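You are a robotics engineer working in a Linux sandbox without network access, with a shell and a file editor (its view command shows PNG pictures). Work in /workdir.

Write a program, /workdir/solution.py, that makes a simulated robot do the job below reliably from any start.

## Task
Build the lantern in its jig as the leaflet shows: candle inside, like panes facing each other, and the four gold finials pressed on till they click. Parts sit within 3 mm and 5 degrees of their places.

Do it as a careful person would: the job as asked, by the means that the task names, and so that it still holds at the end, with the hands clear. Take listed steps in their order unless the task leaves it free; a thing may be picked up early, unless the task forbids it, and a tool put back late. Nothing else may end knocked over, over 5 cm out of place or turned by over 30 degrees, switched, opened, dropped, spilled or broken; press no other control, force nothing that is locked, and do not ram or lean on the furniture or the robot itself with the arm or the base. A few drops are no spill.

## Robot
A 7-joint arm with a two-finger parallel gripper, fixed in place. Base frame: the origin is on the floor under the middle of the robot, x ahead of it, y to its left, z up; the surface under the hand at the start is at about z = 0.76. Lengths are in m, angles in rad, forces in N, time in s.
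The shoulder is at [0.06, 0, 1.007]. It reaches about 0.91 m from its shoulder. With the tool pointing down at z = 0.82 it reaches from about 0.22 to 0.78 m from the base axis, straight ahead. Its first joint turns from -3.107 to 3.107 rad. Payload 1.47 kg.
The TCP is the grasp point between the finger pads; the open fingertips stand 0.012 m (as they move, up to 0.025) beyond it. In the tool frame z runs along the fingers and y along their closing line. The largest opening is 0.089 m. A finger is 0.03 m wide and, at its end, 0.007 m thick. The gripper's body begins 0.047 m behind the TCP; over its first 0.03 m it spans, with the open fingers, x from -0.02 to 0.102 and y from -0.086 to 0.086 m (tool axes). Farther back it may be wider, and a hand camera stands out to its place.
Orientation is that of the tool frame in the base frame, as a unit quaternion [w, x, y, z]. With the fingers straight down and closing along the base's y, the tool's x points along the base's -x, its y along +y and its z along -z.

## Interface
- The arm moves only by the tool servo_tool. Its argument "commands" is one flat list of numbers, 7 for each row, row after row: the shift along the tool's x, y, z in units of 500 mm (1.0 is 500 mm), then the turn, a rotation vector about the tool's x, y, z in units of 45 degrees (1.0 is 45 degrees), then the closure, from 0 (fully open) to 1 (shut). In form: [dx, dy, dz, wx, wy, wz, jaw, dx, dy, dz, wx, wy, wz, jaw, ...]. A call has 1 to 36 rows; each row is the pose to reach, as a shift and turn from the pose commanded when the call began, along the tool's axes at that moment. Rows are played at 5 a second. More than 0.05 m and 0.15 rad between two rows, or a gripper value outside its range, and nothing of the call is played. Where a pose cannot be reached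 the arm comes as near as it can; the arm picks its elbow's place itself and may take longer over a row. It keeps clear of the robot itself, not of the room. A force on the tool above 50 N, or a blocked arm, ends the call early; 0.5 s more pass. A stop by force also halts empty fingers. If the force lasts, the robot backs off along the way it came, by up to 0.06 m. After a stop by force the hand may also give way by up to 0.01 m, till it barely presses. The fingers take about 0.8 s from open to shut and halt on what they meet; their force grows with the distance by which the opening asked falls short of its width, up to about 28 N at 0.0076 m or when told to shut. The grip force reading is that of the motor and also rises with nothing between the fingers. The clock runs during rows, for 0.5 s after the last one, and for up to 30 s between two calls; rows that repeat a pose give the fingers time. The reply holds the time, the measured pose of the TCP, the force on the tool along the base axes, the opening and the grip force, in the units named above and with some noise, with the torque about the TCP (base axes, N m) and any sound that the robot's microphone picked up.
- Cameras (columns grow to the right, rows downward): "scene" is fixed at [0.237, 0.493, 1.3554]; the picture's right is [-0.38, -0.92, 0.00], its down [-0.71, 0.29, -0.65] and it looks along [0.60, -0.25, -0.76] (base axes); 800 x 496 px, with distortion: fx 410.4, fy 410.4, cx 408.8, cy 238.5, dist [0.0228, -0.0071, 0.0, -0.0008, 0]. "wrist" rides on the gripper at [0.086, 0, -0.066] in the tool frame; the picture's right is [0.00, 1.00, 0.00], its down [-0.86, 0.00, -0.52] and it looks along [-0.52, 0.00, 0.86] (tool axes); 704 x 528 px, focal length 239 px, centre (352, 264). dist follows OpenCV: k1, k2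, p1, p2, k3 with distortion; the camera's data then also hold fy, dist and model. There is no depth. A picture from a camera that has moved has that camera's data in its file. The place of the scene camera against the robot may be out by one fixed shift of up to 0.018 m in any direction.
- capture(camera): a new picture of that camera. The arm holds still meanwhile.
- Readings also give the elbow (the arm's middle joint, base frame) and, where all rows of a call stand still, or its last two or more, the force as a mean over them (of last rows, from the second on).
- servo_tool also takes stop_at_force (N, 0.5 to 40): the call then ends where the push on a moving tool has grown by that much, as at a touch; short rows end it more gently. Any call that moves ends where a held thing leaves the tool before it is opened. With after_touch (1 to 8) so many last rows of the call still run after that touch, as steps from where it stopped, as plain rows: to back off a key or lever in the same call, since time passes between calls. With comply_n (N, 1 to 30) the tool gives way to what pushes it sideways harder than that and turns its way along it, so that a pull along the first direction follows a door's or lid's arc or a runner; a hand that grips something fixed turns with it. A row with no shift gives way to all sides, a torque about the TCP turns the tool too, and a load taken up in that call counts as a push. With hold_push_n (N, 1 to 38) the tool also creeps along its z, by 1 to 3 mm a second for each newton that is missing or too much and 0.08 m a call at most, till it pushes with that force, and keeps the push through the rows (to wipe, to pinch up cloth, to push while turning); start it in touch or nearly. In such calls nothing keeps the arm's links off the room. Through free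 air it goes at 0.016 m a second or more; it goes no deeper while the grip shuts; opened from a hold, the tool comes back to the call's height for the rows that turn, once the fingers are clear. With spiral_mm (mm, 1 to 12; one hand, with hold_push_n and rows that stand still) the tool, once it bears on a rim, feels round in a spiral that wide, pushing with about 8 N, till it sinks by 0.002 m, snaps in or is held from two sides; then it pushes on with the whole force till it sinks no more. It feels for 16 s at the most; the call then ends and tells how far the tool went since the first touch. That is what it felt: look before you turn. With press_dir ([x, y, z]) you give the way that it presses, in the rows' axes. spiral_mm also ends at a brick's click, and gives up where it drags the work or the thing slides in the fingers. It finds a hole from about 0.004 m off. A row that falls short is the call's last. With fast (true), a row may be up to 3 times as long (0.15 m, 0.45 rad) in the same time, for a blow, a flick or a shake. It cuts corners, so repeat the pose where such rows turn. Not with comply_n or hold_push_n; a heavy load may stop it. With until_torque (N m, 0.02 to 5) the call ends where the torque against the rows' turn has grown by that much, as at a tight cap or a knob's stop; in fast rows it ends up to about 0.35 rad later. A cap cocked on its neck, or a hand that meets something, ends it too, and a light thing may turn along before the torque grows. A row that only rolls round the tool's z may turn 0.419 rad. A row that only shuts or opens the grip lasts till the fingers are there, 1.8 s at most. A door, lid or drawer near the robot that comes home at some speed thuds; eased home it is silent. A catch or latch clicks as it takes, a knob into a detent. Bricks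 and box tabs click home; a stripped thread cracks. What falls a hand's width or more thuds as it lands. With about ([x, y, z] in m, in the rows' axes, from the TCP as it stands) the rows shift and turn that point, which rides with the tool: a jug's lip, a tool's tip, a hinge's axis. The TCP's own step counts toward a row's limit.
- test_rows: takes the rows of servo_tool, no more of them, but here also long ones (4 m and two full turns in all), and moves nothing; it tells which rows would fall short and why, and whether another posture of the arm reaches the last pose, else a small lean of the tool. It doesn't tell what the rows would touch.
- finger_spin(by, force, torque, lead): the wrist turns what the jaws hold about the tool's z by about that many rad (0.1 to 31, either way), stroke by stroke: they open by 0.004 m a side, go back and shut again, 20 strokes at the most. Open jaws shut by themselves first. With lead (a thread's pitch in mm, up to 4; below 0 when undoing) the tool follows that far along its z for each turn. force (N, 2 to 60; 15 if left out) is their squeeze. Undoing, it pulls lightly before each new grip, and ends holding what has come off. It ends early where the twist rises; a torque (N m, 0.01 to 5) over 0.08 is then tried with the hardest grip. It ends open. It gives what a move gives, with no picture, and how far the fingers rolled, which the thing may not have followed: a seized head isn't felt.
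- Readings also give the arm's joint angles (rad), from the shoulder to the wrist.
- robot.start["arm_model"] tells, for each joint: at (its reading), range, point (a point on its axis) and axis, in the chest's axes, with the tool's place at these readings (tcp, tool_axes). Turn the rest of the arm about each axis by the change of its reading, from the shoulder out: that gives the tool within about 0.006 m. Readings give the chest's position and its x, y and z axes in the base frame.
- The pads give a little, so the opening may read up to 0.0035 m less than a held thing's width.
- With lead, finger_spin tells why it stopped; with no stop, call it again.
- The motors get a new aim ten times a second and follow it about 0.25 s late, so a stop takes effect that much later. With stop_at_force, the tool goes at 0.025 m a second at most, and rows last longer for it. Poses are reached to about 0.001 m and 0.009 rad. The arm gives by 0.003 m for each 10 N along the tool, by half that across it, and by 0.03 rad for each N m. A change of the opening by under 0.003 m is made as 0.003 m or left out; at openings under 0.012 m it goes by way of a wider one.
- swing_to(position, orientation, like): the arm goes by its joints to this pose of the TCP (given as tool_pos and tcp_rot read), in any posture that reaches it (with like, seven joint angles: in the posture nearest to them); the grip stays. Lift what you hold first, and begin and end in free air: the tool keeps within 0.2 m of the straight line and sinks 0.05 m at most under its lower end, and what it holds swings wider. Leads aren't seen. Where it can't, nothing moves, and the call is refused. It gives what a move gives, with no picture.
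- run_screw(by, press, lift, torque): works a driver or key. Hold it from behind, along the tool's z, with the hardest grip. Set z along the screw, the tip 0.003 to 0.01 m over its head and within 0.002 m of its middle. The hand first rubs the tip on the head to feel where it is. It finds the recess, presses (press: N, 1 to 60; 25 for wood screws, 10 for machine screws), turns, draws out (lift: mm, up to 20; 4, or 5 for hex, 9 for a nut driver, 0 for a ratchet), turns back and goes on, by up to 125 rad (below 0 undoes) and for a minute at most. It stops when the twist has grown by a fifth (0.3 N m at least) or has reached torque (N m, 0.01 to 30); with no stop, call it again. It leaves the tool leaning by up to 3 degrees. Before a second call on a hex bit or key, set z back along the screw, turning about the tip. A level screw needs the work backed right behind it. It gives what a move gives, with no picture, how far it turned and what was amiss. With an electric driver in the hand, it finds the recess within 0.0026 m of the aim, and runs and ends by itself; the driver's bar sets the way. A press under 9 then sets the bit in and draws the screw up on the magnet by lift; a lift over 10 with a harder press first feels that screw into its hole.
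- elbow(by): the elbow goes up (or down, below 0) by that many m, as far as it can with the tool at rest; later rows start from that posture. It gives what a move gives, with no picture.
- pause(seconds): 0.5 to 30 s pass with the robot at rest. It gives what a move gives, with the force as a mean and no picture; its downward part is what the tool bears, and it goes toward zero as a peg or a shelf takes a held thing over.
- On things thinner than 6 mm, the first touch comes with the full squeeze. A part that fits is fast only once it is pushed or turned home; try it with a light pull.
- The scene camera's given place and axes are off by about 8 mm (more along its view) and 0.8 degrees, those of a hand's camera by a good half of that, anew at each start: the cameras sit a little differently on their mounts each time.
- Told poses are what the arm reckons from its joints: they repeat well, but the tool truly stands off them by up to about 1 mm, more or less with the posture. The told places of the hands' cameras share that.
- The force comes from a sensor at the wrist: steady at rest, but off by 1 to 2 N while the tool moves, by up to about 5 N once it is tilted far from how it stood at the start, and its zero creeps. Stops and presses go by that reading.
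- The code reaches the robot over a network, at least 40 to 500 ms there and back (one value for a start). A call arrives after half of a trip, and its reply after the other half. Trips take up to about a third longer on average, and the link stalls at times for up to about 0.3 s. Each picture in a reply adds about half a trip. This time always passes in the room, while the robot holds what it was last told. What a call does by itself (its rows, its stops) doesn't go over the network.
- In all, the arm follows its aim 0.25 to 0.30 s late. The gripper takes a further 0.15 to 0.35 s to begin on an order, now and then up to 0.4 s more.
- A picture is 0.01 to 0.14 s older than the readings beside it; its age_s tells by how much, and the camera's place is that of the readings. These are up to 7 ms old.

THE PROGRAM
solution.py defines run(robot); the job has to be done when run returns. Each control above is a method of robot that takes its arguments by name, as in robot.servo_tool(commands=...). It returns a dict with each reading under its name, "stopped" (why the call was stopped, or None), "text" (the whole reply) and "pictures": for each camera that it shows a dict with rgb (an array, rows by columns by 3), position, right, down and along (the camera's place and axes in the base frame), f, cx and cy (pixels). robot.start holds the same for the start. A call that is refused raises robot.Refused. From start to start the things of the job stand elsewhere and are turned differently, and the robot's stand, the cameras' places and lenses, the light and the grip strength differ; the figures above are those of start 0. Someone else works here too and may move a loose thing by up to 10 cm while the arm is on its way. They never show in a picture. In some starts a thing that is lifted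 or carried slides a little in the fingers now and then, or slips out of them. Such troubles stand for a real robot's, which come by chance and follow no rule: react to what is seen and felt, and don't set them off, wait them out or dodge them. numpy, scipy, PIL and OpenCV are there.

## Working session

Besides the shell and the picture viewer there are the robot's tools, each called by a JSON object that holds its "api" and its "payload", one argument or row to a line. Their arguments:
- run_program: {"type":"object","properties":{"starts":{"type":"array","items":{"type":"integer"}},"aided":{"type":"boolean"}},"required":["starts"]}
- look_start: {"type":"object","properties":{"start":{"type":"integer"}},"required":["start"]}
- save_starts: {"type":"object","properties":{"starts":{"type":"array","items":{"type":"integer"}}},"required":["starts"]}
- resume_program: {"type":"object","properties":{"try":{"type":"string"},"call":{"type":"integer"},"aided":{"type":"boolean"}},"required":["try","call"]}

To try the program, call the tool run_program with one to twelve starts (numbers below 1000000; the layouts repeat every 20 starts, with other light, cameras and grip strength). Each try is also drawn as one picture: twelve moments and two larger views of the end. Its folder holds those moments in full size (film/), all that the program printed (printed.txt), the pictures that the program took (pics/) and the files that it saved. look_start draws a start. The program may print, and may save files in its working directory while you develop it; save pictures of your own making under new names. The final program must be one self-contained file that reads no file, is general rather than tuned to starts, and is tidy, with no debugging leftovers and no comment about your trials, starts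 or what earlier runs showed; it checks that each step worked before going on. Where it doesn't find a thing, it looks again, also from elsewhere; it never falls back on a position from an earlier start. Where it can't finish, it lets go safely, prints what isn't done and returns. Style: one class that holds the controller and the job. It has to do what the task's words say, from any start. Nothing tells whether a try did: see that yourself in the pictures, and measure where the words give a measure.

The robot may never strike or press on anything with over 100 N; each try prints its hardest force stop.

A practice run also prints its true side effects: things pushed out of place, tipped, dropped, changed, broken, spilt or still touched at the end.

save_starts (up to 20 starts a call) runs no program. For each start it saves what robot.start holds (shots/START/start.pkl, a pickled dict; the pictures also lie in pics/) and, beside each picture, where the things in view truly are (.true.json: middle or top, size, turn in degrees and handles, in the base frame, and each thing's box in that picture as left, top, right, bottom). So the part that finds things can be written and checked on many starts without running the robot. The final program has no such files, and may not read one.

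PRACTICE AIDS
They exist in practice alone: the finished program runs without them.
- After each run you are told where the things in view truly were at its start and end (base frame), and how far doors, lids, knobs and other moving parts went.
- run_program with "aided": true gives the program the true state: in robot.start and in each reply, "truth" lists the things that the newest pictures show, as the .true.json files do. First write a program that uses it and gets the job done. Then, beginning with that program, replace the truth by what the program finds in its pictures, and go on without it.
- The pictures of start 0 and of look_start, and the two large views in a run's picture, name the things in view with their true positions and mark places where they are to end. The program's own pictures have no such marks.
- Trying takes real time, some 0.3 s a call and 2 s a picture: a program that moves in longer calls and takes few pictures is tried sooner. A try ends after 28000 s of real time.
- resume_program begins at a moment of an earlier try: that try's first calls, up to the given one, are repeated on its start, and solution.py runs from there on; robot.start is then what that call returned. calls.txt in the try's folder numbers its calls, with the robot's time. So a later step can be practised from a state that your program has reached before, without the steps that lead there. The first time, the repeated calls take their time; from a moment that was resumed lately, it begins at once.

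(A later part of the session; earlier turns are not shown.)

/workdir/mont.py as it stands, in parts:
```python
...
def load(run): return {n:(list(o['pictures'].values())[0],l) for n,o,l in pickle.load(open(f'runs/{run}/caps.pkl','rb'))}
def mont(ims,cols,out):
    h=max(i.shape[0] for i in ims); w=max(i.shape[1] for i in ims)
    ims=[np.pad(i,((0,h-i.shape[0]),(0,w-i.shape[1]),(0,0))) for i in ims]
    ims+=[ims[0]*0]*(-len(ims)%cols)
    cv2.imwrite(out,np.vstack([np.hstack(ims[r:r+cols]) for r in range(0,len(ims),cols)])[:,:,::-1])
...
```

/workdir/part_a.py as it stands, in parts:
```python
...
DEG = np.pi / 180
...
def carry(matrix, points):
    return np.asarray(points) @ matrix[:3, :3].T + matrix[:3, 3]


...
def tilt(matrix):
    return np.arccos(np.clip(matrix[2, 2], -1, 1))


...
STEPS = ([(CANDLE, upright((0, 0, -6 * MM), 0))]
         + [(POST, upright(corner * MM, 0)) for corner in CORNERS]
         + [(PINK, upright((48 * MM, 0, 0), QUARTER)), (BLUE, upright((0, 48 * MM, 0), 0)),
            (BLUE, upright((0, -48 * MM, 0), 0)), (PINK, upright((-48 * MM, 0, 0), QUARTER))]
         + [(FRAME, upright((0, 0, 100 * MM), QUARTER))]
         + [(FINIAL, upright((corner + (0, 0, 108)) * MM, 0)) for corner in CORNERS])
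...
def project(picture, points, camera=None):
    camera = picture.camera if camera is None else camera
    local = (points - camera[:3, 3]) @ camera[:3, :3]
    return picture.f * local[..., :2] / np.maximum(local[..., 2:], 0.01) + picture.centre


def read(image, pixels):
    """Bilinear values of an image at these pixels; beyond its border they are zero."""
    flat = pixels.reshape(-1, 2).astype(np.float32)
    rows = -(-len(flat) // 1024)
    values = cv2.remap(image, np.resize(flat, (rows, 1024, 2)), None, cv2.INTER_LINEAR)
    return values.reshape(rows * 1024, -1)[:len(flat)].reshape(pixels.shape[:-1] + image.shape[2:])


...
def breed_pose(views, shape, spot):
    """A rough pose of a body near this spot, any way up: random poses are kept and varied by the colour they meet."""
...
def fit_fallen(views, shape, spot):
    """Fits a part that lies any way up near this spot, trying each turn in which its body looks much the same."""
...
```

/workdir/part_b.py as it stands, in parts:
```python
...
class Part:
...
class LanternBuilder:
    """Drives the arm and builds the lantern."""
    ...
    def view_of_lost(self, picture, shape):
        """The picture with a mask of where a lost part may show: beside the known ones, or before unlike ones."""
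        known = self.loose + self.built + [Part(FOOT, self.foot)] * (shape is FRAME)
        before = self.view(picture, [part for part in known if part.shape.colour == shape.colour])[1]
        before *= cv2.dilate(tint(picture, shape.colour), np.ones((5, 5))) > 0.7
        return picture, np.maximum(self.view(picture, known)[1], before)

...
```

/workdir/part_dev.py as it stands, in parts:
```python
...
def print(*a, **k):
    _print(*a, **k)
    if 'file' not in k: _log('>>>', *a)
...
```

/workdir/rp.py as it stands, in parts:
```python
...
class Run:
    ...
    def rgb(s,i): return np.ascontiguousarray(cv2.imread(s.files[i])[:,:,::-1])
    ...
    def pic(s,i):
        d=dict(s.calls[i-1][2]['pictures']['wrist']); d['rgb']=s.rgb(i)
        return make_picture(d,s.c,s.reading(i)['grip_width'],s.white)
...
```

```bash
cd /workdir && grep -v "^      fit\|watch_load\|descend" runs/020_start65/log.txt | cut -c1-220 | head -150
```

```text
   cam [-0.5 -1.  10.2] [ 0.2 -0.2  0.2] foot [520.3 -29.4 820.5] [ 0.  0. -0.] from [522. -30. 822.] [0. 0. 0.] 1.0
[40 t60 p40] list_parts 
     candle [-74.8 175.7 -22. ] [ 0.  0. -0.] ERR [ 0.6  1.4 -1.5] true yaw -90.0 tilt 0
     post [ 40.4 365.5  -8. ] [ 0.   0.  -0.9] ERR [ 1.   1.2 -1. ] true yaw -90.0 tilt 0
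     post [-34.9 295.3  -8. ] [0.  0.  0.1] ERR [ 0.7  1.  -1. ] true yaw -90.0 tilt 0
     post [-34.8 365.6  -8. ] [ 0.   0.  -0.7] ERR [ 0.8  1.2 -1. ] true yaw -90.0 tilt 0
     post [ 40.4 295.4  -8. ] [0. 0. 0.] ERR [ 0.9  1.  -1. ] true yaw -90.0 tilt 0
     pink pane [  20.6 -295.6  -22. ] [ 0.   0.  90.1] ERR [ 0.8  0.1 -1.5] true yaw -90.0 tilt 0
     pink pane [  78.7 -176.4  -22. ] [ 0.   0.  91.8] ERR [-1.  -0.8 -1.5] true yaw -90.0 tilt 0
     blue pane [  80.4 -295.3  -22. ] [ 0.   0.  89.8] ERR [ 0.5  0.3 -1.5] true yaw -90.0 tilt 0
     blue pane [  20.5 -175.2  -22. ] [ 0.   0.  89.9] ERR [ 0.7  0.5 -1.5] true yaw -90.0 tilt 0
     top frame [ 45.3 175.6 -14. ] [ 0.  0. 90.] ERR [ 0.7  1.2 -1.5] true yaw -90.0 tilt 0
     finial [ -49.8 -139.9  -14. ] [ 0.  0. -0.] ERR [ 0.4  0.8 -1. ] true yaw -90.0 tilt 0
     finial [ -49.9 -201.7  -14. ] [ 0.  0. -0.] ERR [ 0.4  0.9 -1. ] true yaw -90.0 tilt 0
     finial [ -49.9 -326.2  -14. ] [ 0.  0. -0.] ERR [ 0.3  0.5 -1. ] true yaw -90.0 tilt 0
     finial [ -49.8 -263.5  -14. ] [ 0.  0. -0.] ERR [ 0.4  1.2 -1. ] true yaw -90.0 tilt 0 cpu 9
[40 t60 p40] plan ==== candle lean 0 pick -0 place -0 
[43 t75 p43] measure ERR [ 1.1  0.7 -1.5] true yaw -90.0 tilt 0 joints [-0.082, -0.103, 0.436, 2.353, 0.052, 0.888, 0.325] 
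[48 t85 p47] take w 0.0381 
   !!! 50 thud None [0.5057, 0.0057, 1.0233] [-0.2, 0.2, 0.1]
DROP step 0 candle at [-14.7  34.9 203. ]
>>> Trying again: the candle is not in the fingers.
[52 t95 p47] recover  
[53 t95 p53] shows False ERR [-39.7 122.6  27.5] true yaw 62.0 tilt 90 
[56 t98 p56] shows False ERR [-39.7 122.6  27.5] true yaw 62.0 tilt 90 
[60 t102 p60] shows False ERR [-39.7 122.6  27.5] true yaw 62.0 tilt 90 
      fallen n 116 s 0.61 tilt 95
[90 t147 p90] examine True spot [  33.9 -115.9    2.1] tilt 95 ERR [-0.8  0.8 -1.4] true yaw 62.0 tilt 90 
[90 t147 p90] search  cpu 3
[90 t147 p90] plan ==== candle NO PLAN 
RESULT fail candle the candle cannot be taken as it lies
[90 t147 p90] plan ==== post lean 0 pick -90 place -0 
[95 t158 p95] measure ERR [ 0.3  1.2 -1. ] true yaw -90.0 tilt 0 joints [0.195, 0.126, 0.382, 1.916, -0.056, 1.114, 2.169] 
[100 t168 p99] take w 0.0159 
   !!! 102 thud None [0.5689, 0.0176, 1.0826] [-0.2, -0.1, 0.2]
DROP step 1 post at [ 48.6  48.  262.8]
>>> Trying again: the post is not in the fingers.
[104 t180 p99] recover  
[105 t180 p105] shows True ERR [ 0.4  0.6 -1. ] true yaw 0.0 tilt 0 
RESULT ok post
[105 t180 p105] plan ==== post lean 0 pick -1 place -0 
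[108 t185 p108] measure ERR [ 0.   0.8 -1. ] true yaw -90.0 tilt 0 joints [0.236, 0.276, 0.489, 1.744, -0.145, 1.157, 0.775] 
[113 t195 p112] take w 0.0159 
[126 t223 p126] shows True ERR [-0.1  0.6 -1. ] true yaw -90.0 tilt 0 
[126 t223 p126] plan ==== post lean 0 pick -90 place -0 
[130 t230 p130] measure ERR [ 0.3  0.9 -1. ] true yaw -90.0 tilt 0 joints [0.307, 0.342, 0.211, 1.618, -0.075, 1.194, 2.11] 
[135 t240 p134] take w 0.0159 
   !!! 137 thud None [0.5606, 0.2657, 1.0827] [-0.3, -0.3, 0.0]
DROP step 3 post at [ 40.5 295.3 262.5]
>>> Trying again: the post is not in the fingers.
[139 t249 p134] recover  
[140 t249 p140] shows False ERR [-95.6   0.7  -1. ] true yaw 0.0 tilt 0 
[143 t254 p143] shows False ERR [-95.6   0.7  -1. ] true yaw 0.0 tilt 0 
[147 t259 p147] shows False ERR [-95.6   0.7  -1. ] true yaw 0.0 tilt 0 
      fallen n 146 s 0.80 tilt 0
[177 t302 p177] examine True spot [ 40.8 295.3  42. ] tilt 0 ERR [-0.2  0.5 -1.1] true yaw -91.0 tilt 0 
[177 t302 p177] search  
[177 t302 p177] plan ==== post lean 0 pick -90 place -0 
[182 t312 p182] measure ERR [-0.   1.4 -1.1] true yaw -91.0 tilt 0 joints [0.274, 0.339, 0.251, 1.623, -0.091, 1.194, 2.122] 
[187 t322 p186] take w 0.0159 
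[200 t352 p200] shows True ERR [ 0.4  0.7 -1. ] true yaw 0.0 tilt 0 
RESULT ok post
[200 t352 p200] plan ==== post lean 0 pick -1 place -0 
[204 t358 p204] measure ERR [-0.   0.9 -1. ] true yaw -90.0 tilt 0 joints [0.363, 0.483, 0.3, 1.424, -0.143, 1.258, 0.693] 
[209 t368 p208] take w 0.0159 
[224 t398 p224] shows True ERR [ 0.5  0.9 -1. ] true yaw -90.0 tilt 0 
[224 t398 p224] plan ==== pink pane lean 0 pick -90 place 90 
[228 t404 p228] measure ERR [ 0.2  0.  -1.5] true yaw -90.0 tilt 0 joints [-0.342, 0.244, -0.332, 1.827, 0.225, 0.949, -0.78] 
[233 t417 p232] take w 0.0027 
DROP step 5 pink pane at [ 46.9 -12.5 243. ]
>>> Trying again: the pink pane is not in the fingers.
[238 t431 p232] recover  
[239 t431 p239] shows False ERR [25.3 46.6 -1.5] true yaw 35.0 tilt 4 
[242 t436 p242] shows False ERR [25.3 46.6 -1.5] true yaw 35.0 tilt 4 
[246 t440 p246] shows False ERR [25.3 46.6 -1.5] true yaw 35.0 tilt 4 
      fallen n 83 s 0.98 tilt 4
[276 t483 p276] examine True spot [ 48.6 -40.6  -4.2] tilt 4 ERR [ 0.1  0.6 -1.3] true yaw 35.0 tilt 4 
[276 t483 p276] search  
[277 t483 p276] plan ==== pink pane lean 0 pick -55 place -0 FALLEN pick tilt 4 w 86 tcp [ 0.  -0.  86.1] 
[282 t495 p282] measure_fallen ERR [-0.1  0.5 -1.3] true yaw 35.0 tilt 4 joints [0.047, 0.122, -0.25, 1.876, 0.087, 1.199, 0.731] 
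[287 t505 p286] take w 0.0864 
[306 t541 p306] wedges False true tilts [0, 0, 0, 0] 
[307 t541 p307] shows True ERR [ 0.5  1.  -1.5] true yaw 90.0 tilt 0 
RESULT ok pink pane
[307 t541 p307] plan ==== blue pane lean 0 pick -90 place -0 
[310 t545 p310] measure ERR [ 0.1  0.4 -1.5] true yaw -90.0 tilt 0 joints [0.054, 0.037, -0.497, 2.087, 0.112, 0.866, -0.508] 
[315 t558 p314] take w 0.0027 
[333 t597 p333] wedges False true tilts [0, 0, 0, 0] 
[334 t597 p334] shows True ERR [ 0.3  1.1 -1.5] true yaw 0.0 tilt 0 
[334 t597 p334] plan ==== blue pane lean 0 pick -90 place -0 
[337 t603 p337] measure ERR [ 0.1  0.3 -1.5] true yaw -90.0 tilt 0 joints [-0.047, 0.483, -0.675, 1.581, 0.463, 1.066, -0.845] 
[342 t616 p341] take w 0.0027 
DROP step 7 blue pane at [ 12.4 -86.1 240.7]
>>> Trying again: the blue pane is not in the fingers.
[346 t627 p341] recover  
[347 t627 p347] shows False ERR [-11.7  23.6  21.5] true yaw 2.0 tilt 15 
[350 t631 p350] shows False ERR [-11.7  23.6  21.5] true yaw 2.0 tilt 15 
[354 t635 p354] shows False ERR [-11.7  23.6  21.5] true yaw 2.0 tilt 15 
      fallen n 80 s 0.93 tilt 15
[384 t680 p384] examine True spot [ 12.3 -60.7  26. ] tilt 15 ERR [ 0.2  1.  -2. ] true yaw 2.0 tilt 15 
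[384 t680 p384] search  
[385 t680 p384] plan ==== blue pane lean 15 pick 2 place -0 FALLEN pick tilt 21 w 3 tcp [ -6.3   0.  101.1] 
[389 t690 p389] measure_fallen ERR [ 0.2  0.7 -1.9] true yaw 2.0 tilt 15 joints [0.209, -0.23, -0.283, 2.402, -0.44, 0.712, 0.145] 
[394 t700 p393] take w 0.0027 
[412 t738 p412] wedges False true tilts [0, 0, 0, 0] 
[413 t738 p413] shows True ERR [ 0.2  1.1 -1.5] true yaw 0.0 tilt 0 
RESULT ok blue pane
[413 t738 p413] plan ==== pink pane lean 0 pick -88 place 90 
[416 t743 p416] measure ERR [ 0.4  0.6 -1.5] true yaw -90.0 tilt 0 joints [0.134, 0.241, -0.581, 1.868, 0.265, 0.925, -0.595] 
[421 t756 p420] take w 0.0027 
[440 t801 p440] wedges False true tilts [0, 0, 0, 0] 
[441 t801 p441] shows True ERR [ 0.5  0.7 -1.5] true yaw 90.0 tilt 0 
[441 t801 p441] plan ==== top frame lean 0 pick 90 place 90 
[444 t807 p444] measure ERR [ 0.3  0.8 -1.5] true yaw -90.0 tilt 0 joints [0.557, 0.25, -0.297, 1.911, 0.082, 0.991, -1.344] 
[449 t817 p448] take w 0.0135 
DROP step 9 top frame at [  9.1  34.8 203. ]
>>> Trying again: the top frame is not in the fingers.
[453 t827 p448] recover  
[454 t827 p454] shows False ERR [ -8.7 -24.4 -14.5] true yaw -90.0 tilt 16 
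[457 t832 p457] shows False ERR [ -8.7 -24.4 -14.5] true yaw -90.0 tilt 16 
[460 t835 p460] shows False ERR [ -8.7 -24.4 -14.5] true yaw -90.0 tilt 16 
>>> Trying again: the arm fell short.
[479 t867 p478] recover  
[480 t867 p480] shows False ERR [ -8.7 -24.4 -14.5] true yaw -90.0 tilt 16 
[483 t872 p483] shows False ERR [ -8.7 -24.4 -14.5] true yaw -90.0 tilt 16 
[486 t875 p486] shows False ERR [ -8.7 -24.4 -14.5] true yaw -90.0 tilt 16 
>>> Trying again: the arm fell short.
[505 t908 p504] recover  
[506 t908 p506] shows False ERR [ -8.7 -24.4 -14.5] true yaw -90.0 tilt 16 
[509 t913 p509] shows False ERR [ -8.7 -24.4 -14.5] true yaw -90.0 tilt 16 
[512 t916 p512] shows False ERR [ -8.7 -24.4 -14.5] true yaw -90.0 tilt 16 
>>> Trying again: the arm fell short.
[531 t950 p530] recover  
[532 t950 p532] shows False ERR [ -8.7 -24.4 -14.5] true yaw -90.0 tilt 16 
[535 t956 p535] shows False ERR [ -8.7 -24.4 -14.5] true yaw -90.0 tilt 16 
[538 t959 p538] shows False ERR [ -8.7 -24.4 -14.5] true yaw -90.0 tilt 16 
>>> Trying again: the arm fell short.
[557 t995 p556] recover  
[558 t995 p558] shows False ERR [ -8.7 -24.4 -14.5] true yaw -90.0 tilt 16 
[561 t1001 p561] shows False ERR [ -8.7 -24.4 -14.5] true yaw -90.0 tilt 16 
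[564 t1004 p564] shows False ERR [ -8.7 -24.4 -14.5] true yaw -90.0 tilt 16 
>>> Trying again: the arm fell short.
[583 t1039 p582] recover  
RESULT fail top frame the top frame went wrong again and again
>>> stop the top frame went wrong again and again
>>> calls 583 t 1039.3 real 991
```

```bash
cd /workdir && grep -v "^      fit\|watch_load\|descend\|shows False" runs/020_start64/log.txt | cut -c1-220 | sed -n '124,330p'
```

```text
[868 t1360 p868] measure ERR [-1.5 -0.  -0.9] true yaw -90.0 tilt 0 joints [1.136, 0.621, -0.548, 1.276, 0.316, 1.332, 0.602] 
[873 t1370 p872] take w 0.016 
[888 t1398 p888] shows True ERR [-0.3 -0.2 -0.9] true yaw -90.0 tilt 0 
[888 t1398 p888] plan ==== pink pane lean 0 pick -90 place -90 
[892 t1404 p892] measure ERR [-1.1  0.2 -1.4] true yaw -90.0 tilt 0 joints [0.984, -0.59, -1.349, 2.19, -0.62, 0.998, -0.056] 
[897 t1416 p896] take w 0.0027 
   !!! 899 thud None [0.5104, -0.0036, 1.0629] [-0.4, -0.1, 0.7]
DROP step 5 pink pane at [ 41.  -73.6 242.9]
>>> Trying again: the pink pane is not in the fingers.
[901 t1427 p896] recover  
      fallen n 81 s 0.93 tilt 91
[939 t1477 p939] examine True spot [  56.9 -102.5   26. ] tilt 89 ERR [-1.3 -0.3 -0.1] true yaw -65.0 tilt 90 
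[939 t1477 p939] search  cpu 3
[942 t1477 p939] plan ==== pink pane NO PLAN 
[942 t1477 p939] plan ==== pink pane lean 0 pick -90 place -90 
[950 t1490 p950] measure ERR [-1.7  0.1 -1.4] true yaw -90.0 tilt 0 joints [1.328, 0.518, -1.726, 2.145, 0.696, 1.014, -0.73] 
[955 t1502 p954] take w 0.0027 
[975 t1542 p975] wedges False true tilts [0, 0, 0, 0] 
[976 t1542 p976] shows True ERR [-2.6  0.9 -1.4] true yaw -90.0 tilt 0 
RESULT ok pink pane
[976 t1542 p976] plan ==== blue pane lean 0 pick -90 place 0 
[979 t1546 p979] measure ERR [-1.7  0.5 -1.4] true yaw -90.0 tilt 0 joints [1.405, 0.927, -1.962, 2.306, 1.005, 1.297, -0.995] 
[984 t1558 p983] take w 0.0027 
[1004 t1598 p1004] wedges False true tilts [0, 0, 0, 0] 
[1005 t1598 p1005] shows True ERR [-2.3 -0.6 -1.4] true yaw 0.0 tilt 0 
[1005 t1598 p1005] plan ==== blue pane lean 0 pick 90 place 0 
[1008 t1602 p1008] measure ERR [-1.2  0.7 -1.4] true yaw -90.0 tilt 0 joints [0.838, 0.794, -1.634, 1.957, 0.977, 1.258, -1.1] 
[1013 t1614 p1012] take w 0.0027 
   !!! 1015 thud None [0.5245, -0.1476, 1.0636] [-0.1, 0.0, 0.7]
DROP step 7 blue pane at [  55.5 -218.8  243.3]
>>> Trying again: the blue pane is not in the fingers.
[1017 t1623 p1012] recover  
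      fallen n 41 s 0.45 tilt 91
[1055 t1673 p1055] examine False spot [   7.1 -313.4   -6.9] ERR [-18.3  -0.4 -11.2] true yaw 115.0 tilt 90 
      fallen n 68 s 0.75 tilt 89
[1068 t1696 p1068] examine True spot [  61.9 -316.    -1.7] tilt 89 ERR [-8.2  2.5 -0.3] true yaw 115.0 tilt 90 
[1068 t1696 p1068] search  cpu 7
[1069 t1696 p1068] plan ==== blue pane lean 90 pick -65 place 90 FALLEN pick tilt 1 w 86 tcp [ -0.  -11.9  86.2] 
[1074 t1709 p1074] measure_fallen ERR [-8.4  2.4 -0.3] true yaw 115.0 tilt 90 joints [0.628, 0.885, -1.499, 1.901, 0.925, 1.285, -0.024] 
>>> Trying again: the blue pane is not in the fingers.
[1080 t1724 p1078] recover  
      fallen n 23 s 0.25 tilt 66
[1119 t1775 p1119] examine False spot [   9.7 -383.4  -22.5] ERR [-21.5  -2.4  -2.9] true yaw 105.0 tilt 90 
      fallen n 36 s 0.40 tilt 92
[1132 t1799 p1132] examine False spot [  68.3 -403.9  -33.2] ERR [ 37.2 -22.7 -13.6] true yaw 105.0 tilt 90 
      fallen n 89 s 0.97 tilt 90
[1145 t1823 p1145] examine True spot [  10.  -436.8  -52.8] tilt 90 ERR [-0.8  1.   0.4] true yaw 105.0 tilt 90 
[1145 t1823 p1145] search  cpu 8
[1146 t1823 p1145] plan ==== blue pane lean 90 pick 15 place 90 FALLEN pick tilt 0 w 86 tcp [ -0.  -11.9  86.2] 
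[1150 t1831 p1150] measure_fallen ERR [-0.7  0.8  0.4] true yaw 105.0 tilt 90 joints [0.316, 0.698, -1.093, 1.749, 0.684, 1.124, -1.264] 
>>> Trying again: the fingers met something on their way round the blue pane.
[1153 t1837 p1150] recover  
      fallen n 90 s 1.00 tilt 90
[1191 t1886 p1191] examine True spot [  -2.2 -363.8  -25.9] tilt 90 ERR [-0.6  0.5 -0.1] true yaw 105.0 tilt 90 
[1191 t1886 p1191] search  cpu 4
[1192 t1886 p1191] plan ==== blue pane lean 90 pick 15 place 90 FALLEN pick tilt 1 w 86 tcp [ -0.  -11.9  86.2] 
[1196 t1894 p1196] measure_fallen ERR [-0.5  0.4 -0.1] true yaw 105.0 tilt 90 joints [0.309, 0.754, -1.131, 1.703, 0.738, 1.196, -1.288] 
>>> Trying again: the fingers met something on their way round the blue pane.
[1199 t1900 p1196] recover  
      fallen n 90 s 1.00 tilt 90
[1237 t1950 p1237] examine True spot [   1.5 -359.   -23.3] tilt 90 ERR [-0.6  0.5 -0.1] true yaw 105.0 tilt 90 
[1237 t1950 p1237] search  cpu 4
[1238 t1950 p1237] plan ==== blue pane lean 90 pick 15 place 90 FALLEN pick tilt 1 w 86 tcp [ -0.  -11.9  86.2] 
[1242 t1959 p1242] measure_fallen ERR [-0.5  0.2 -0.1] true yaw 105.0 tilt 90 joints [0.309, 0.749, -1.131, 1.71, 0.742, 1.187, -1.295] 
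>>> Trying again: the fingers met something on their way round the blue pane.
[1245 t1965 p1242] recover  
      fallen n 12 s 0.13 tilt 69
[1283 t2017 p1283] examine False spot [   3.8 -384.8  -15.9] ERR [-27.4  -3.7   3.8] true yaw 105.0 tilt 90 
      fallen n 90 s 1.00 tilt 90
[1296 t2041 p1296] examine True spot [  63.7 -389.9  -22.4] tilt 90 ERR [-0.8  0.8  0.3] true yaw 105.0 tilt 90 
[1296 t2041 p1296] search  cpu 7
[1297 t2041 p1296] plan ==== blue pane lean 90 pick 15 place 90 FALLEN pick tilt 0 w 86 tcp [ -0.  -11.9  86.2] 
[1301 t2050 p1301] measure_fallen ERR [-0.6  0.3  0.3] true yaw 105.0 tilt 90 joints [0.305, 0.71, -1.094, 1.731, 0.695, 1.145, -1.267] 
>>> Trying again: the fingers met something on their way round the blue pane.
[1304 t2056 p1301] recover  
RESULT fail blue pane the blue pane went wrong again and again
[1307 t2056 p1301] plan ==== pink pane NO PLAN 
RESULT fail pink pane the pink pane cannot be taken as it lies
[1307 t2056 p1301] plan ==== top frame lean 0 pick 90 place -90 
[1310 t2061 p1310] measure ERR [-1.5 -0.4 -1.4] true yaw -90.0 tilt 0 joints [1.522, 0.466, -1.162, 1.923, 0.483, 1.075, -1.41] 
[1315 t2071 p1314] take w 0.0135 
   !!! 1317 thud None [0.5008, 0.1968, 1.0236] [-0.3, -0.3, 0.7]
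DROP step 9 top frame at [ 33.3 125.7 203. ]
>>> Trying again: the top frame is not in the fingers.
[1319 t2081 p1314] recover  
      fallen n 84 s 0.28 tilt 159
[1355 t2132 p1355] examine False spot [ 11.4 125.8 -10. ] ERR [-0.7 -3.2 -5.4] true yaw -168.0 tilt 9 
      fallen n 0 s 0.00 tilt 91
[1368 t2157 p1368] examine False spot [ 201.1 -205.2  -49.2] ERR [ 190.2 -333.4  -44.6] true yaw -168.0 tilt 9 
      fallen n 42 s 0.15 tilt 151
[1381 t2177 p1381] examine False spot [ 62.  113.7  17.5] ERR [ 50.  -15.1  22.2] true yaw -168.0 tilt 9 
      fallen n 60 s 0.24 tilt 23
[1394 t2202 p1394] examine False spot [ 44.1 178.7  -5.6] ERR [31.8 49.9 -1. ] true yaw -168.0 tilt 9 cpu 3
      fallen n 29 s 0.10 tilt 154
[1424 t2253 p1424] examine False spot [ 11.  125.5 -10. ] ERR [-1.1 -3.5 -5.4] true yaw -168.0 tilt 9 
      fallen n 0 s 0.00 tilt 87
[1437 t2279 p1437] examine False spot [ 217.4 -193.8  -52.8] ERR [ 206.5 -322.   -48.2] true yaw -168.0 tilt 9 
      fallen n 225 s 0.95 tilt 9
[1450 t2300 p1450] examine True spot [ 75.5 100.3  -5.7] tilt 9 ERR [-1.5 -0.4 -0.6] true yaw -168.0 tilt 9 
[1450 t2300 p1450] search  cpu 28
[1467 t2300 p1450] plan ==== top frame lean -15 pick 13 place 90 FALLEN pick tilt 19 w 14 tcp [ 3.2  0.  51.2] 
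[1471 t2313 p1471] measure_fallen ERR [-1.4 -0.8 -0.6] true yaw -168.0 tilt 9 joints [1.391, 1.478, -1.901, 1.539, 1.18, 2.105, -0.494] 
[1476 t2322 p1475] take w 0.014 
[1494 t2350 p1494] shows True ERR [-1.9 -0.5 -1.4] true yaw -90.0 tilt 0 
RESULT ok top frame
[1494 t2350 p1494] plan ==== finial lean 0 pick 0 place 0 
[1497 t2356 p1497] measure ERR [-1.8  0.1 -0.9] true yaw -90.0 tilt 0 joints [1.339, 1.433, -1.96, 2.4, 1.19, 1.717, -1.119] 
[1502 t2366 p1501] take w 0.018 
   !!! 1504 thud None [0.4669, 0.025, 1.049] [-0.2, -0.8, 1.0]
DROP step 10 finial at [ -1.7 -45.8 229. ]
>>> Trying again: the finial is not in the fingers.
[1506 t2377 p1501] recover  
      fallen n 35 s 0.66 tilt 91
[1542 t2422 p1542] examine True spot [ -0.7 -92.   -8. ] tilt 91 ERR [-1.7 -0.6 -1.8] true yaw 161.0 tilt 90 
[1542 t2422 p1542] search  
[1542 t2422 p1542] plan ==== finial NO PLAN 
[1542 t2422 p1542] plan ==== finial lean 0 pick 0 place 0 
[1546 t2431 p1546] measure ERR [-1.6  0.4 -0.9] true yaw -90.0 tilt 0 joints [1.251, 1.117, -1.883, 2.37, 1.042, 1.443, -1.161] 
[1551 t2441 p1550] take w 0.018 
[1563 t2462 p1563] shows True ERR [-2.6  0.2 -2.9] true yaw -88.0 tilt 0 
   !!! 1571 snap None [0.5169, 0.1187, 0.9747] [-1.1, -0.9, 19.7]
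[1572 t2477 p1563] press_home  
RESULT ok finial
[1572 t2477 p1563] plan ==== finial NO PLAN 
[1572 t2477 p1563] plan ==== finial lean 0 pick 0 place 0 
[1576 t2483 p1576] measure ERR [-1.6  0.7 -0.9] true yaw -90.0 tilt 0 joints [1.049, 1.028, -1.82, 2.29, 1.002, 1.389, -1.251] 
[1581 t2493 p1580] take w 0.018 
[1595 t2515 p1595] shows True ERR [-1.5  0.9 -2.9] true yaw -90.0 tilt 0 
   !!! 1602 snap None [0.5167, 0.0231, 0.9751] [-0.9, -0.5, 15.7]
[1603 t2528 p1595] press_home  
[1603 t2528 p1595] plan ==== finial NO PLAN 
[1603 t2528 p1595] plan ==== finial lean 0 pick 0 place 0 
[1607 t2534 p1607] measure ERR [-1.7  0.  -0.9] true yaw -90.0 tilt 0 joints [0.82, 0.962, -1.724, 2.169, 0.979, 1.349, -1.333] 
[1612 t2544 p1611] take w 0.018 
DROP step 12 finial at [-48.4 -26.7 229. ]
>>> Trying again: the finial is not in the fingers.
[1616 t2554 p1611] recover  
      fallen n 62 s 0.89 tilt 179
[1652 t2601 p1652] examine True spot [-22.7 -24.  118.2] tilt 179 ERR [-1.4 -0.2 -2.8] true yaw -80.0 tilt 0 
[1652 t2601 p1652] search  
[1652 t2601 p1652] plan ==== finial NO PLAN 
[1652 t2601 p1652] plan ==== finial NO PLAN 
RESULT fail finial the finial cannot be taken as it lies
>>> calls 1652 t 2600.6 real 2381
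```

```bash
cd /workdir && cat mont.py && sed -n 345,362p part_a.py && cat > t30.py <<'E'
from rp import *
r=Run('020_start64')
caps=[i for i in r.caps if 615<=i<=645]; print(caps)
caps2=[i for i in r.caps if 1138<=i<=1150]; print(caps2)
ims=[r.rgb(i) for i in caps[-4:]+caps2[-2:]]
top=np.hstack(ims[:3]); bot=np.hstack(ims[3:6])
cv2.imwrite('v/a.png',np.vstack([top,bot])[:,:,::-1])
E
python t30.py
```

```text
import pickle,cv2,sys,numpy as np
def load(run): return {n:(list(o['pictures'].values())[0],l) for n,o,l in pickle.load(open(f'runs/{run}/caps.pkl','rb'))}
def mont(ims,cols,out):
    h=max(i.shape[0] for i in ims); w=max(i.shape[1] for i in ims)
    ims=[np.pad(i,((0,h-i.shape[0]),(0,w-i.shape[1]),(0,0))) for i in ims]
    ims+=[ims[0]*0]*(-len(ims)%cols)
    cv2.imwrite(out,np.vstack([np.hstack(ims[r:r+cols]) for r in range(0,len(ims),cols)])[:,:,::-1])
def crop(im,box,k): 
    x0,y0,x1,y1=box; return cv2.resize(im[y0:y1,x0:x1],None,fx=k,fy=k,interpolation=cv2.INTER_CUBIC)
def loadt(run): return {n:(list(o['pictures'].values())[0],l,o.get('truth')) for n,o,l in pickle.load(open(f'runs/{run}/caps.pkl','rb'))}
                paint(body, picture, carry(placed, solid), value)
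            scores[index] += cv2.mean(evidence, body)[0] * cv2.countNonZero(body)
    return scores


def climb(views, shape, guess, strides, pivot=(0, 0, 0)):
    """The pose of best coverage near the guess; strides are the first steps along and about the shape's axes."""
    moves = np.array([sign * move for move in np.diag(strides) if move.any() for sign in (1, -1)])
    placed = guess
    for scale in (1, 0.5, 0.25):
        steps = [np.eye(4)] + [pose(pivot) @ pose(move[:3], move[3:]) @ inverse(pose(pivot)) for move in scale * moves]
        for _ in range(12):
            best = coverage(views, shape, [placed @ step for step in steps]).argmax()
            placed = placed @ steps[best]
            if best == 0:
                break
    return placed

[616, 619, 623, 627, 642]
[1141, 1145, 1150]
```

View /workdir/v/a.png

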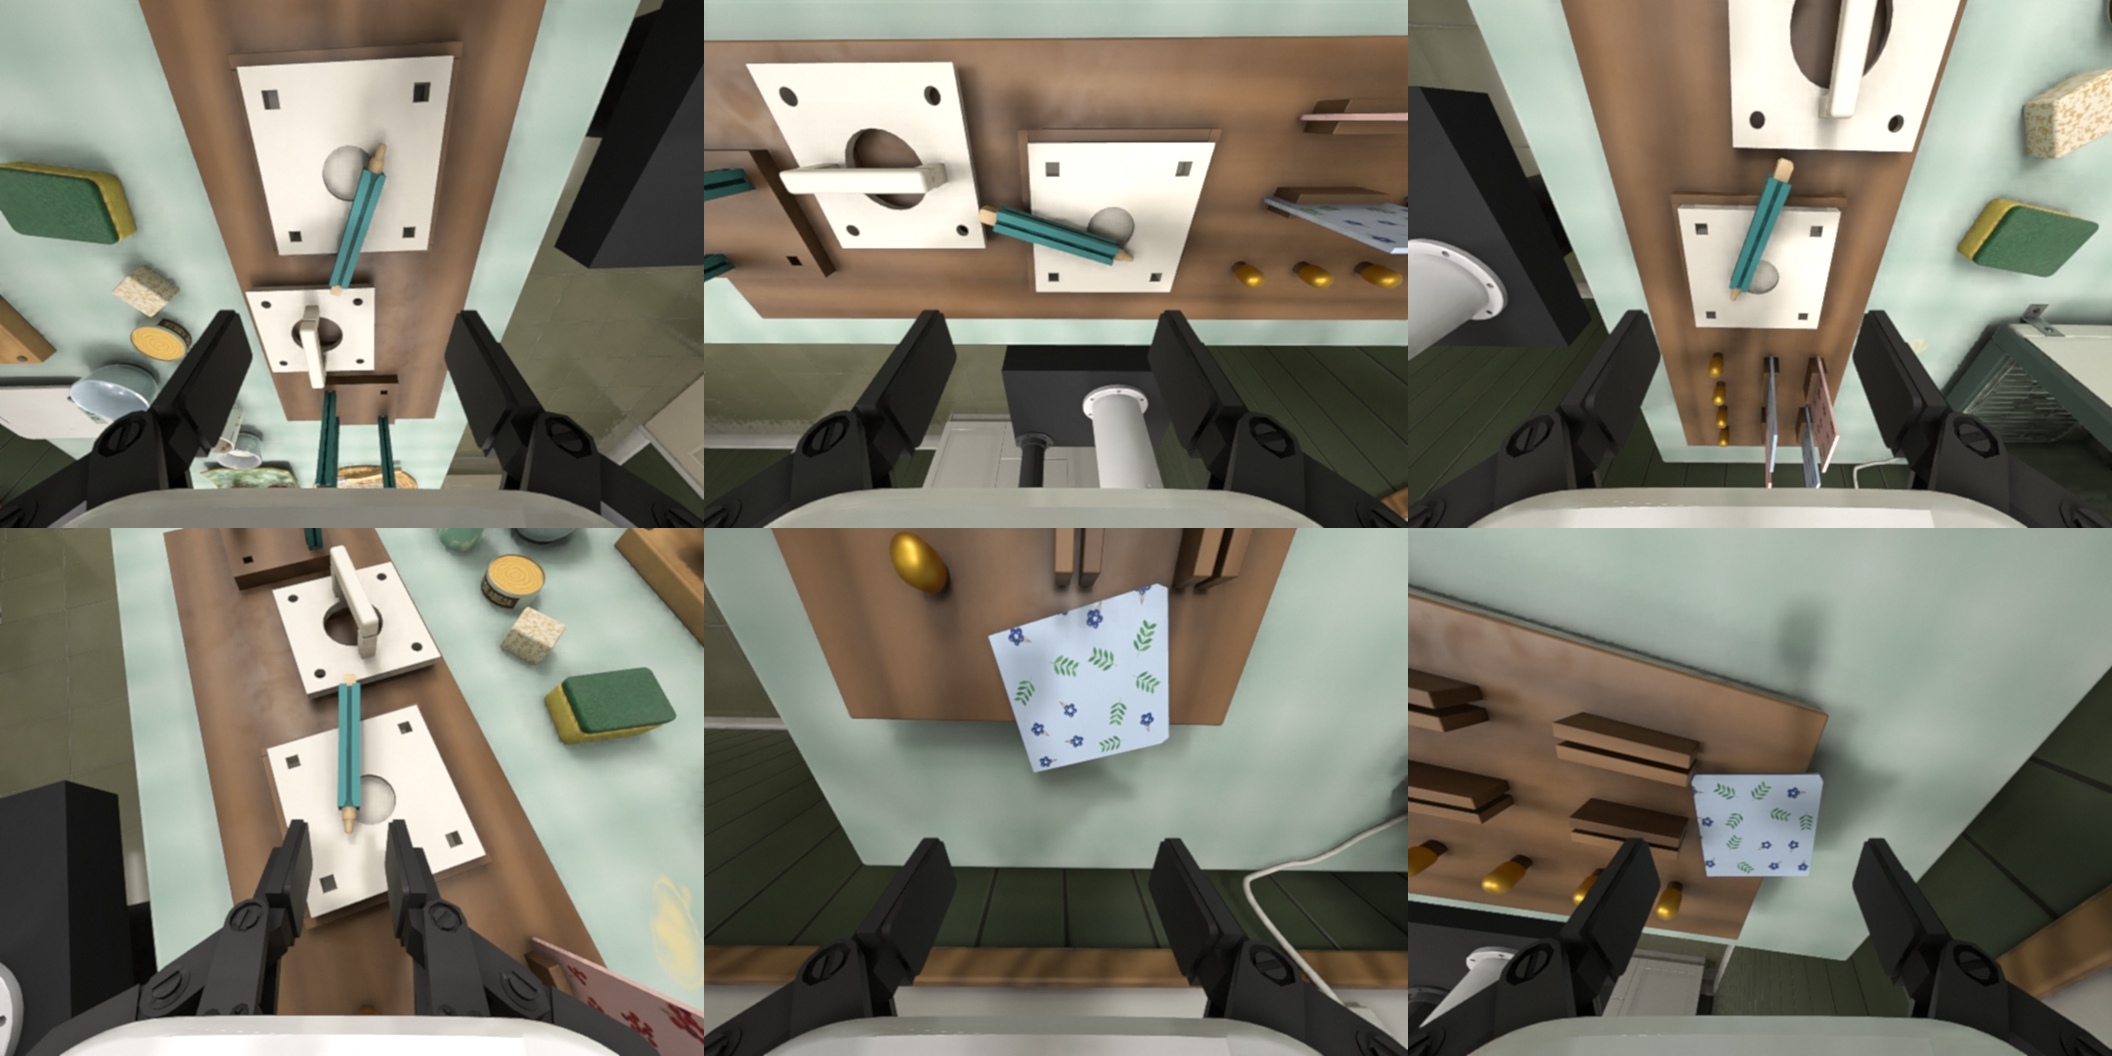

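```bash
cd /workdir && cat > rs.py <<'E'
"""replay of examine calls"""
from rp import *
import importlib.util
src=open('part_a.py').read()+open('part_b.py').read()
import types; M=types.ModuleType('M'); sys.modules['M']=M; exec(compile(src,'M','exec'),M.__dict__)
SH={s.name:s for s in (M.CANDLE,M.POST,M.PINK,M.BLUE,M.FRAME,M.FINIAL)}
OFF={'candle': .032, 'post': .0525, 'pink pane': .048, 'blue pane': .048, 'top frame': .022, 'finial': .0105}
class Dummy:
    start=dict(tool_pos=[0,0,0],tcp_rot=[1,0,0,0])
def builder(st):
    b=M.LanternBuilder(Dummy()); b.correction,b.foot,b.white,b.opening=st['correction'],st['foot'],st['white'],st['opening']
    b.loose=[M.Part(SH[n],p) for n,p in st['loose']]; b.built=[M.Part(SH[n],p) for n,p in st['built']]; b.steps_left=list(M.STEPS[14-st['left']:]); return b
def examines(name):
    r=Run(name); S=pickle.load(open(f'runs/{name}/states.pkl','rb'))
    for k,(what,n,st,a) in enumerate(S):
        if what!='examine': continue
        end=S[k+1][1] if k+1<len(S) else len(r.calls)
        caps=[i for i in r.caps if n<i<=min(end,n+16)][:3]
        if len(caps)<3: continue
        b=builder(st); shape=SH[a[0]]
        yield r,b,shape,a[1],caps
def true(r,caps,shape,P):
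    T=[t for i in caps for t in r.calls[i-1][2].get('truth',[]) if all(w in t['name'] for w in shape.name.split())]
    c=carry(P,(0,0,OFF[shape.name]))
    if not T: return None,None
    t=min(T,key=lambda t:np.linalg.norm(t['centre']-c)); return (c-t['centre'])*1e3,t
def wire(p,shape,P,im=None,col=(255,0,0)):
    im=p.rgb.clip(0,255).astype(np.uint8).copy() if im is None else im
    for s in shape.solids:
        cv2.polylines(im,[cv2.convexHull(np.round(16*project(p,carry(P,s))).astype(np.int32))],True,col,1,cv2.LINE_AA,4)
    return im
E
cat > t31.py <<'E'
from rs import *
ims=[]
for r,b,shape,spot,caps in examines('020_start64'):
    if shape is not M.FRAME: continue
    views=[b.view_of_lost(r.pic(i),shape) for i in caps]
    rough=M.breed_pose(views,shape,spot); f=M.fit_fallen(views,shape,spot)
    print(caps,true(r,caps,shape,rough)[0],tilt(rough)/DEG,f.share)
    if len(ims)<6 and np.linalg.norm(true(r,caps,shape,rough)[0])<90:
        for p,m in views:
            im=wire(p,shape,rough); im[...,2]=np.where(m>0,im[...,2],255); ims.append(wire(p,shape,f.pose,im,(0,255,0)))
mont(ims,3,'v/a.png')
E
python t31.py
```

```text
[1347, 1351, 1355] [ -2.06  19.19 -74.72] 87.74520482540473 0.0896551724137931
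[1360, 1364, 1368] [ 217.   -301.48 -125.56] 89.7375119564072 0.0
[1373, 1377, 1381] [-19.58  22.75 -86.21] 85.253063372638 0.14285714285714285
[1386, 1390, 1394] [-18.64  -5.01 -86.57] 103.60695832468302 0.23735408560311283
[1416, 1420, 1424] [ -7.72 -15.95 -75.01] 92.35662817243013 0.09183673469387756
[1429, 1433, 1437] [ 214.78 -328.46 -156.91] 95.46384712421863 0.0
[1442, 1446, 1450] [-10.07  27.98 -51.46] 72.50915880070139 0.9493670886075949
```

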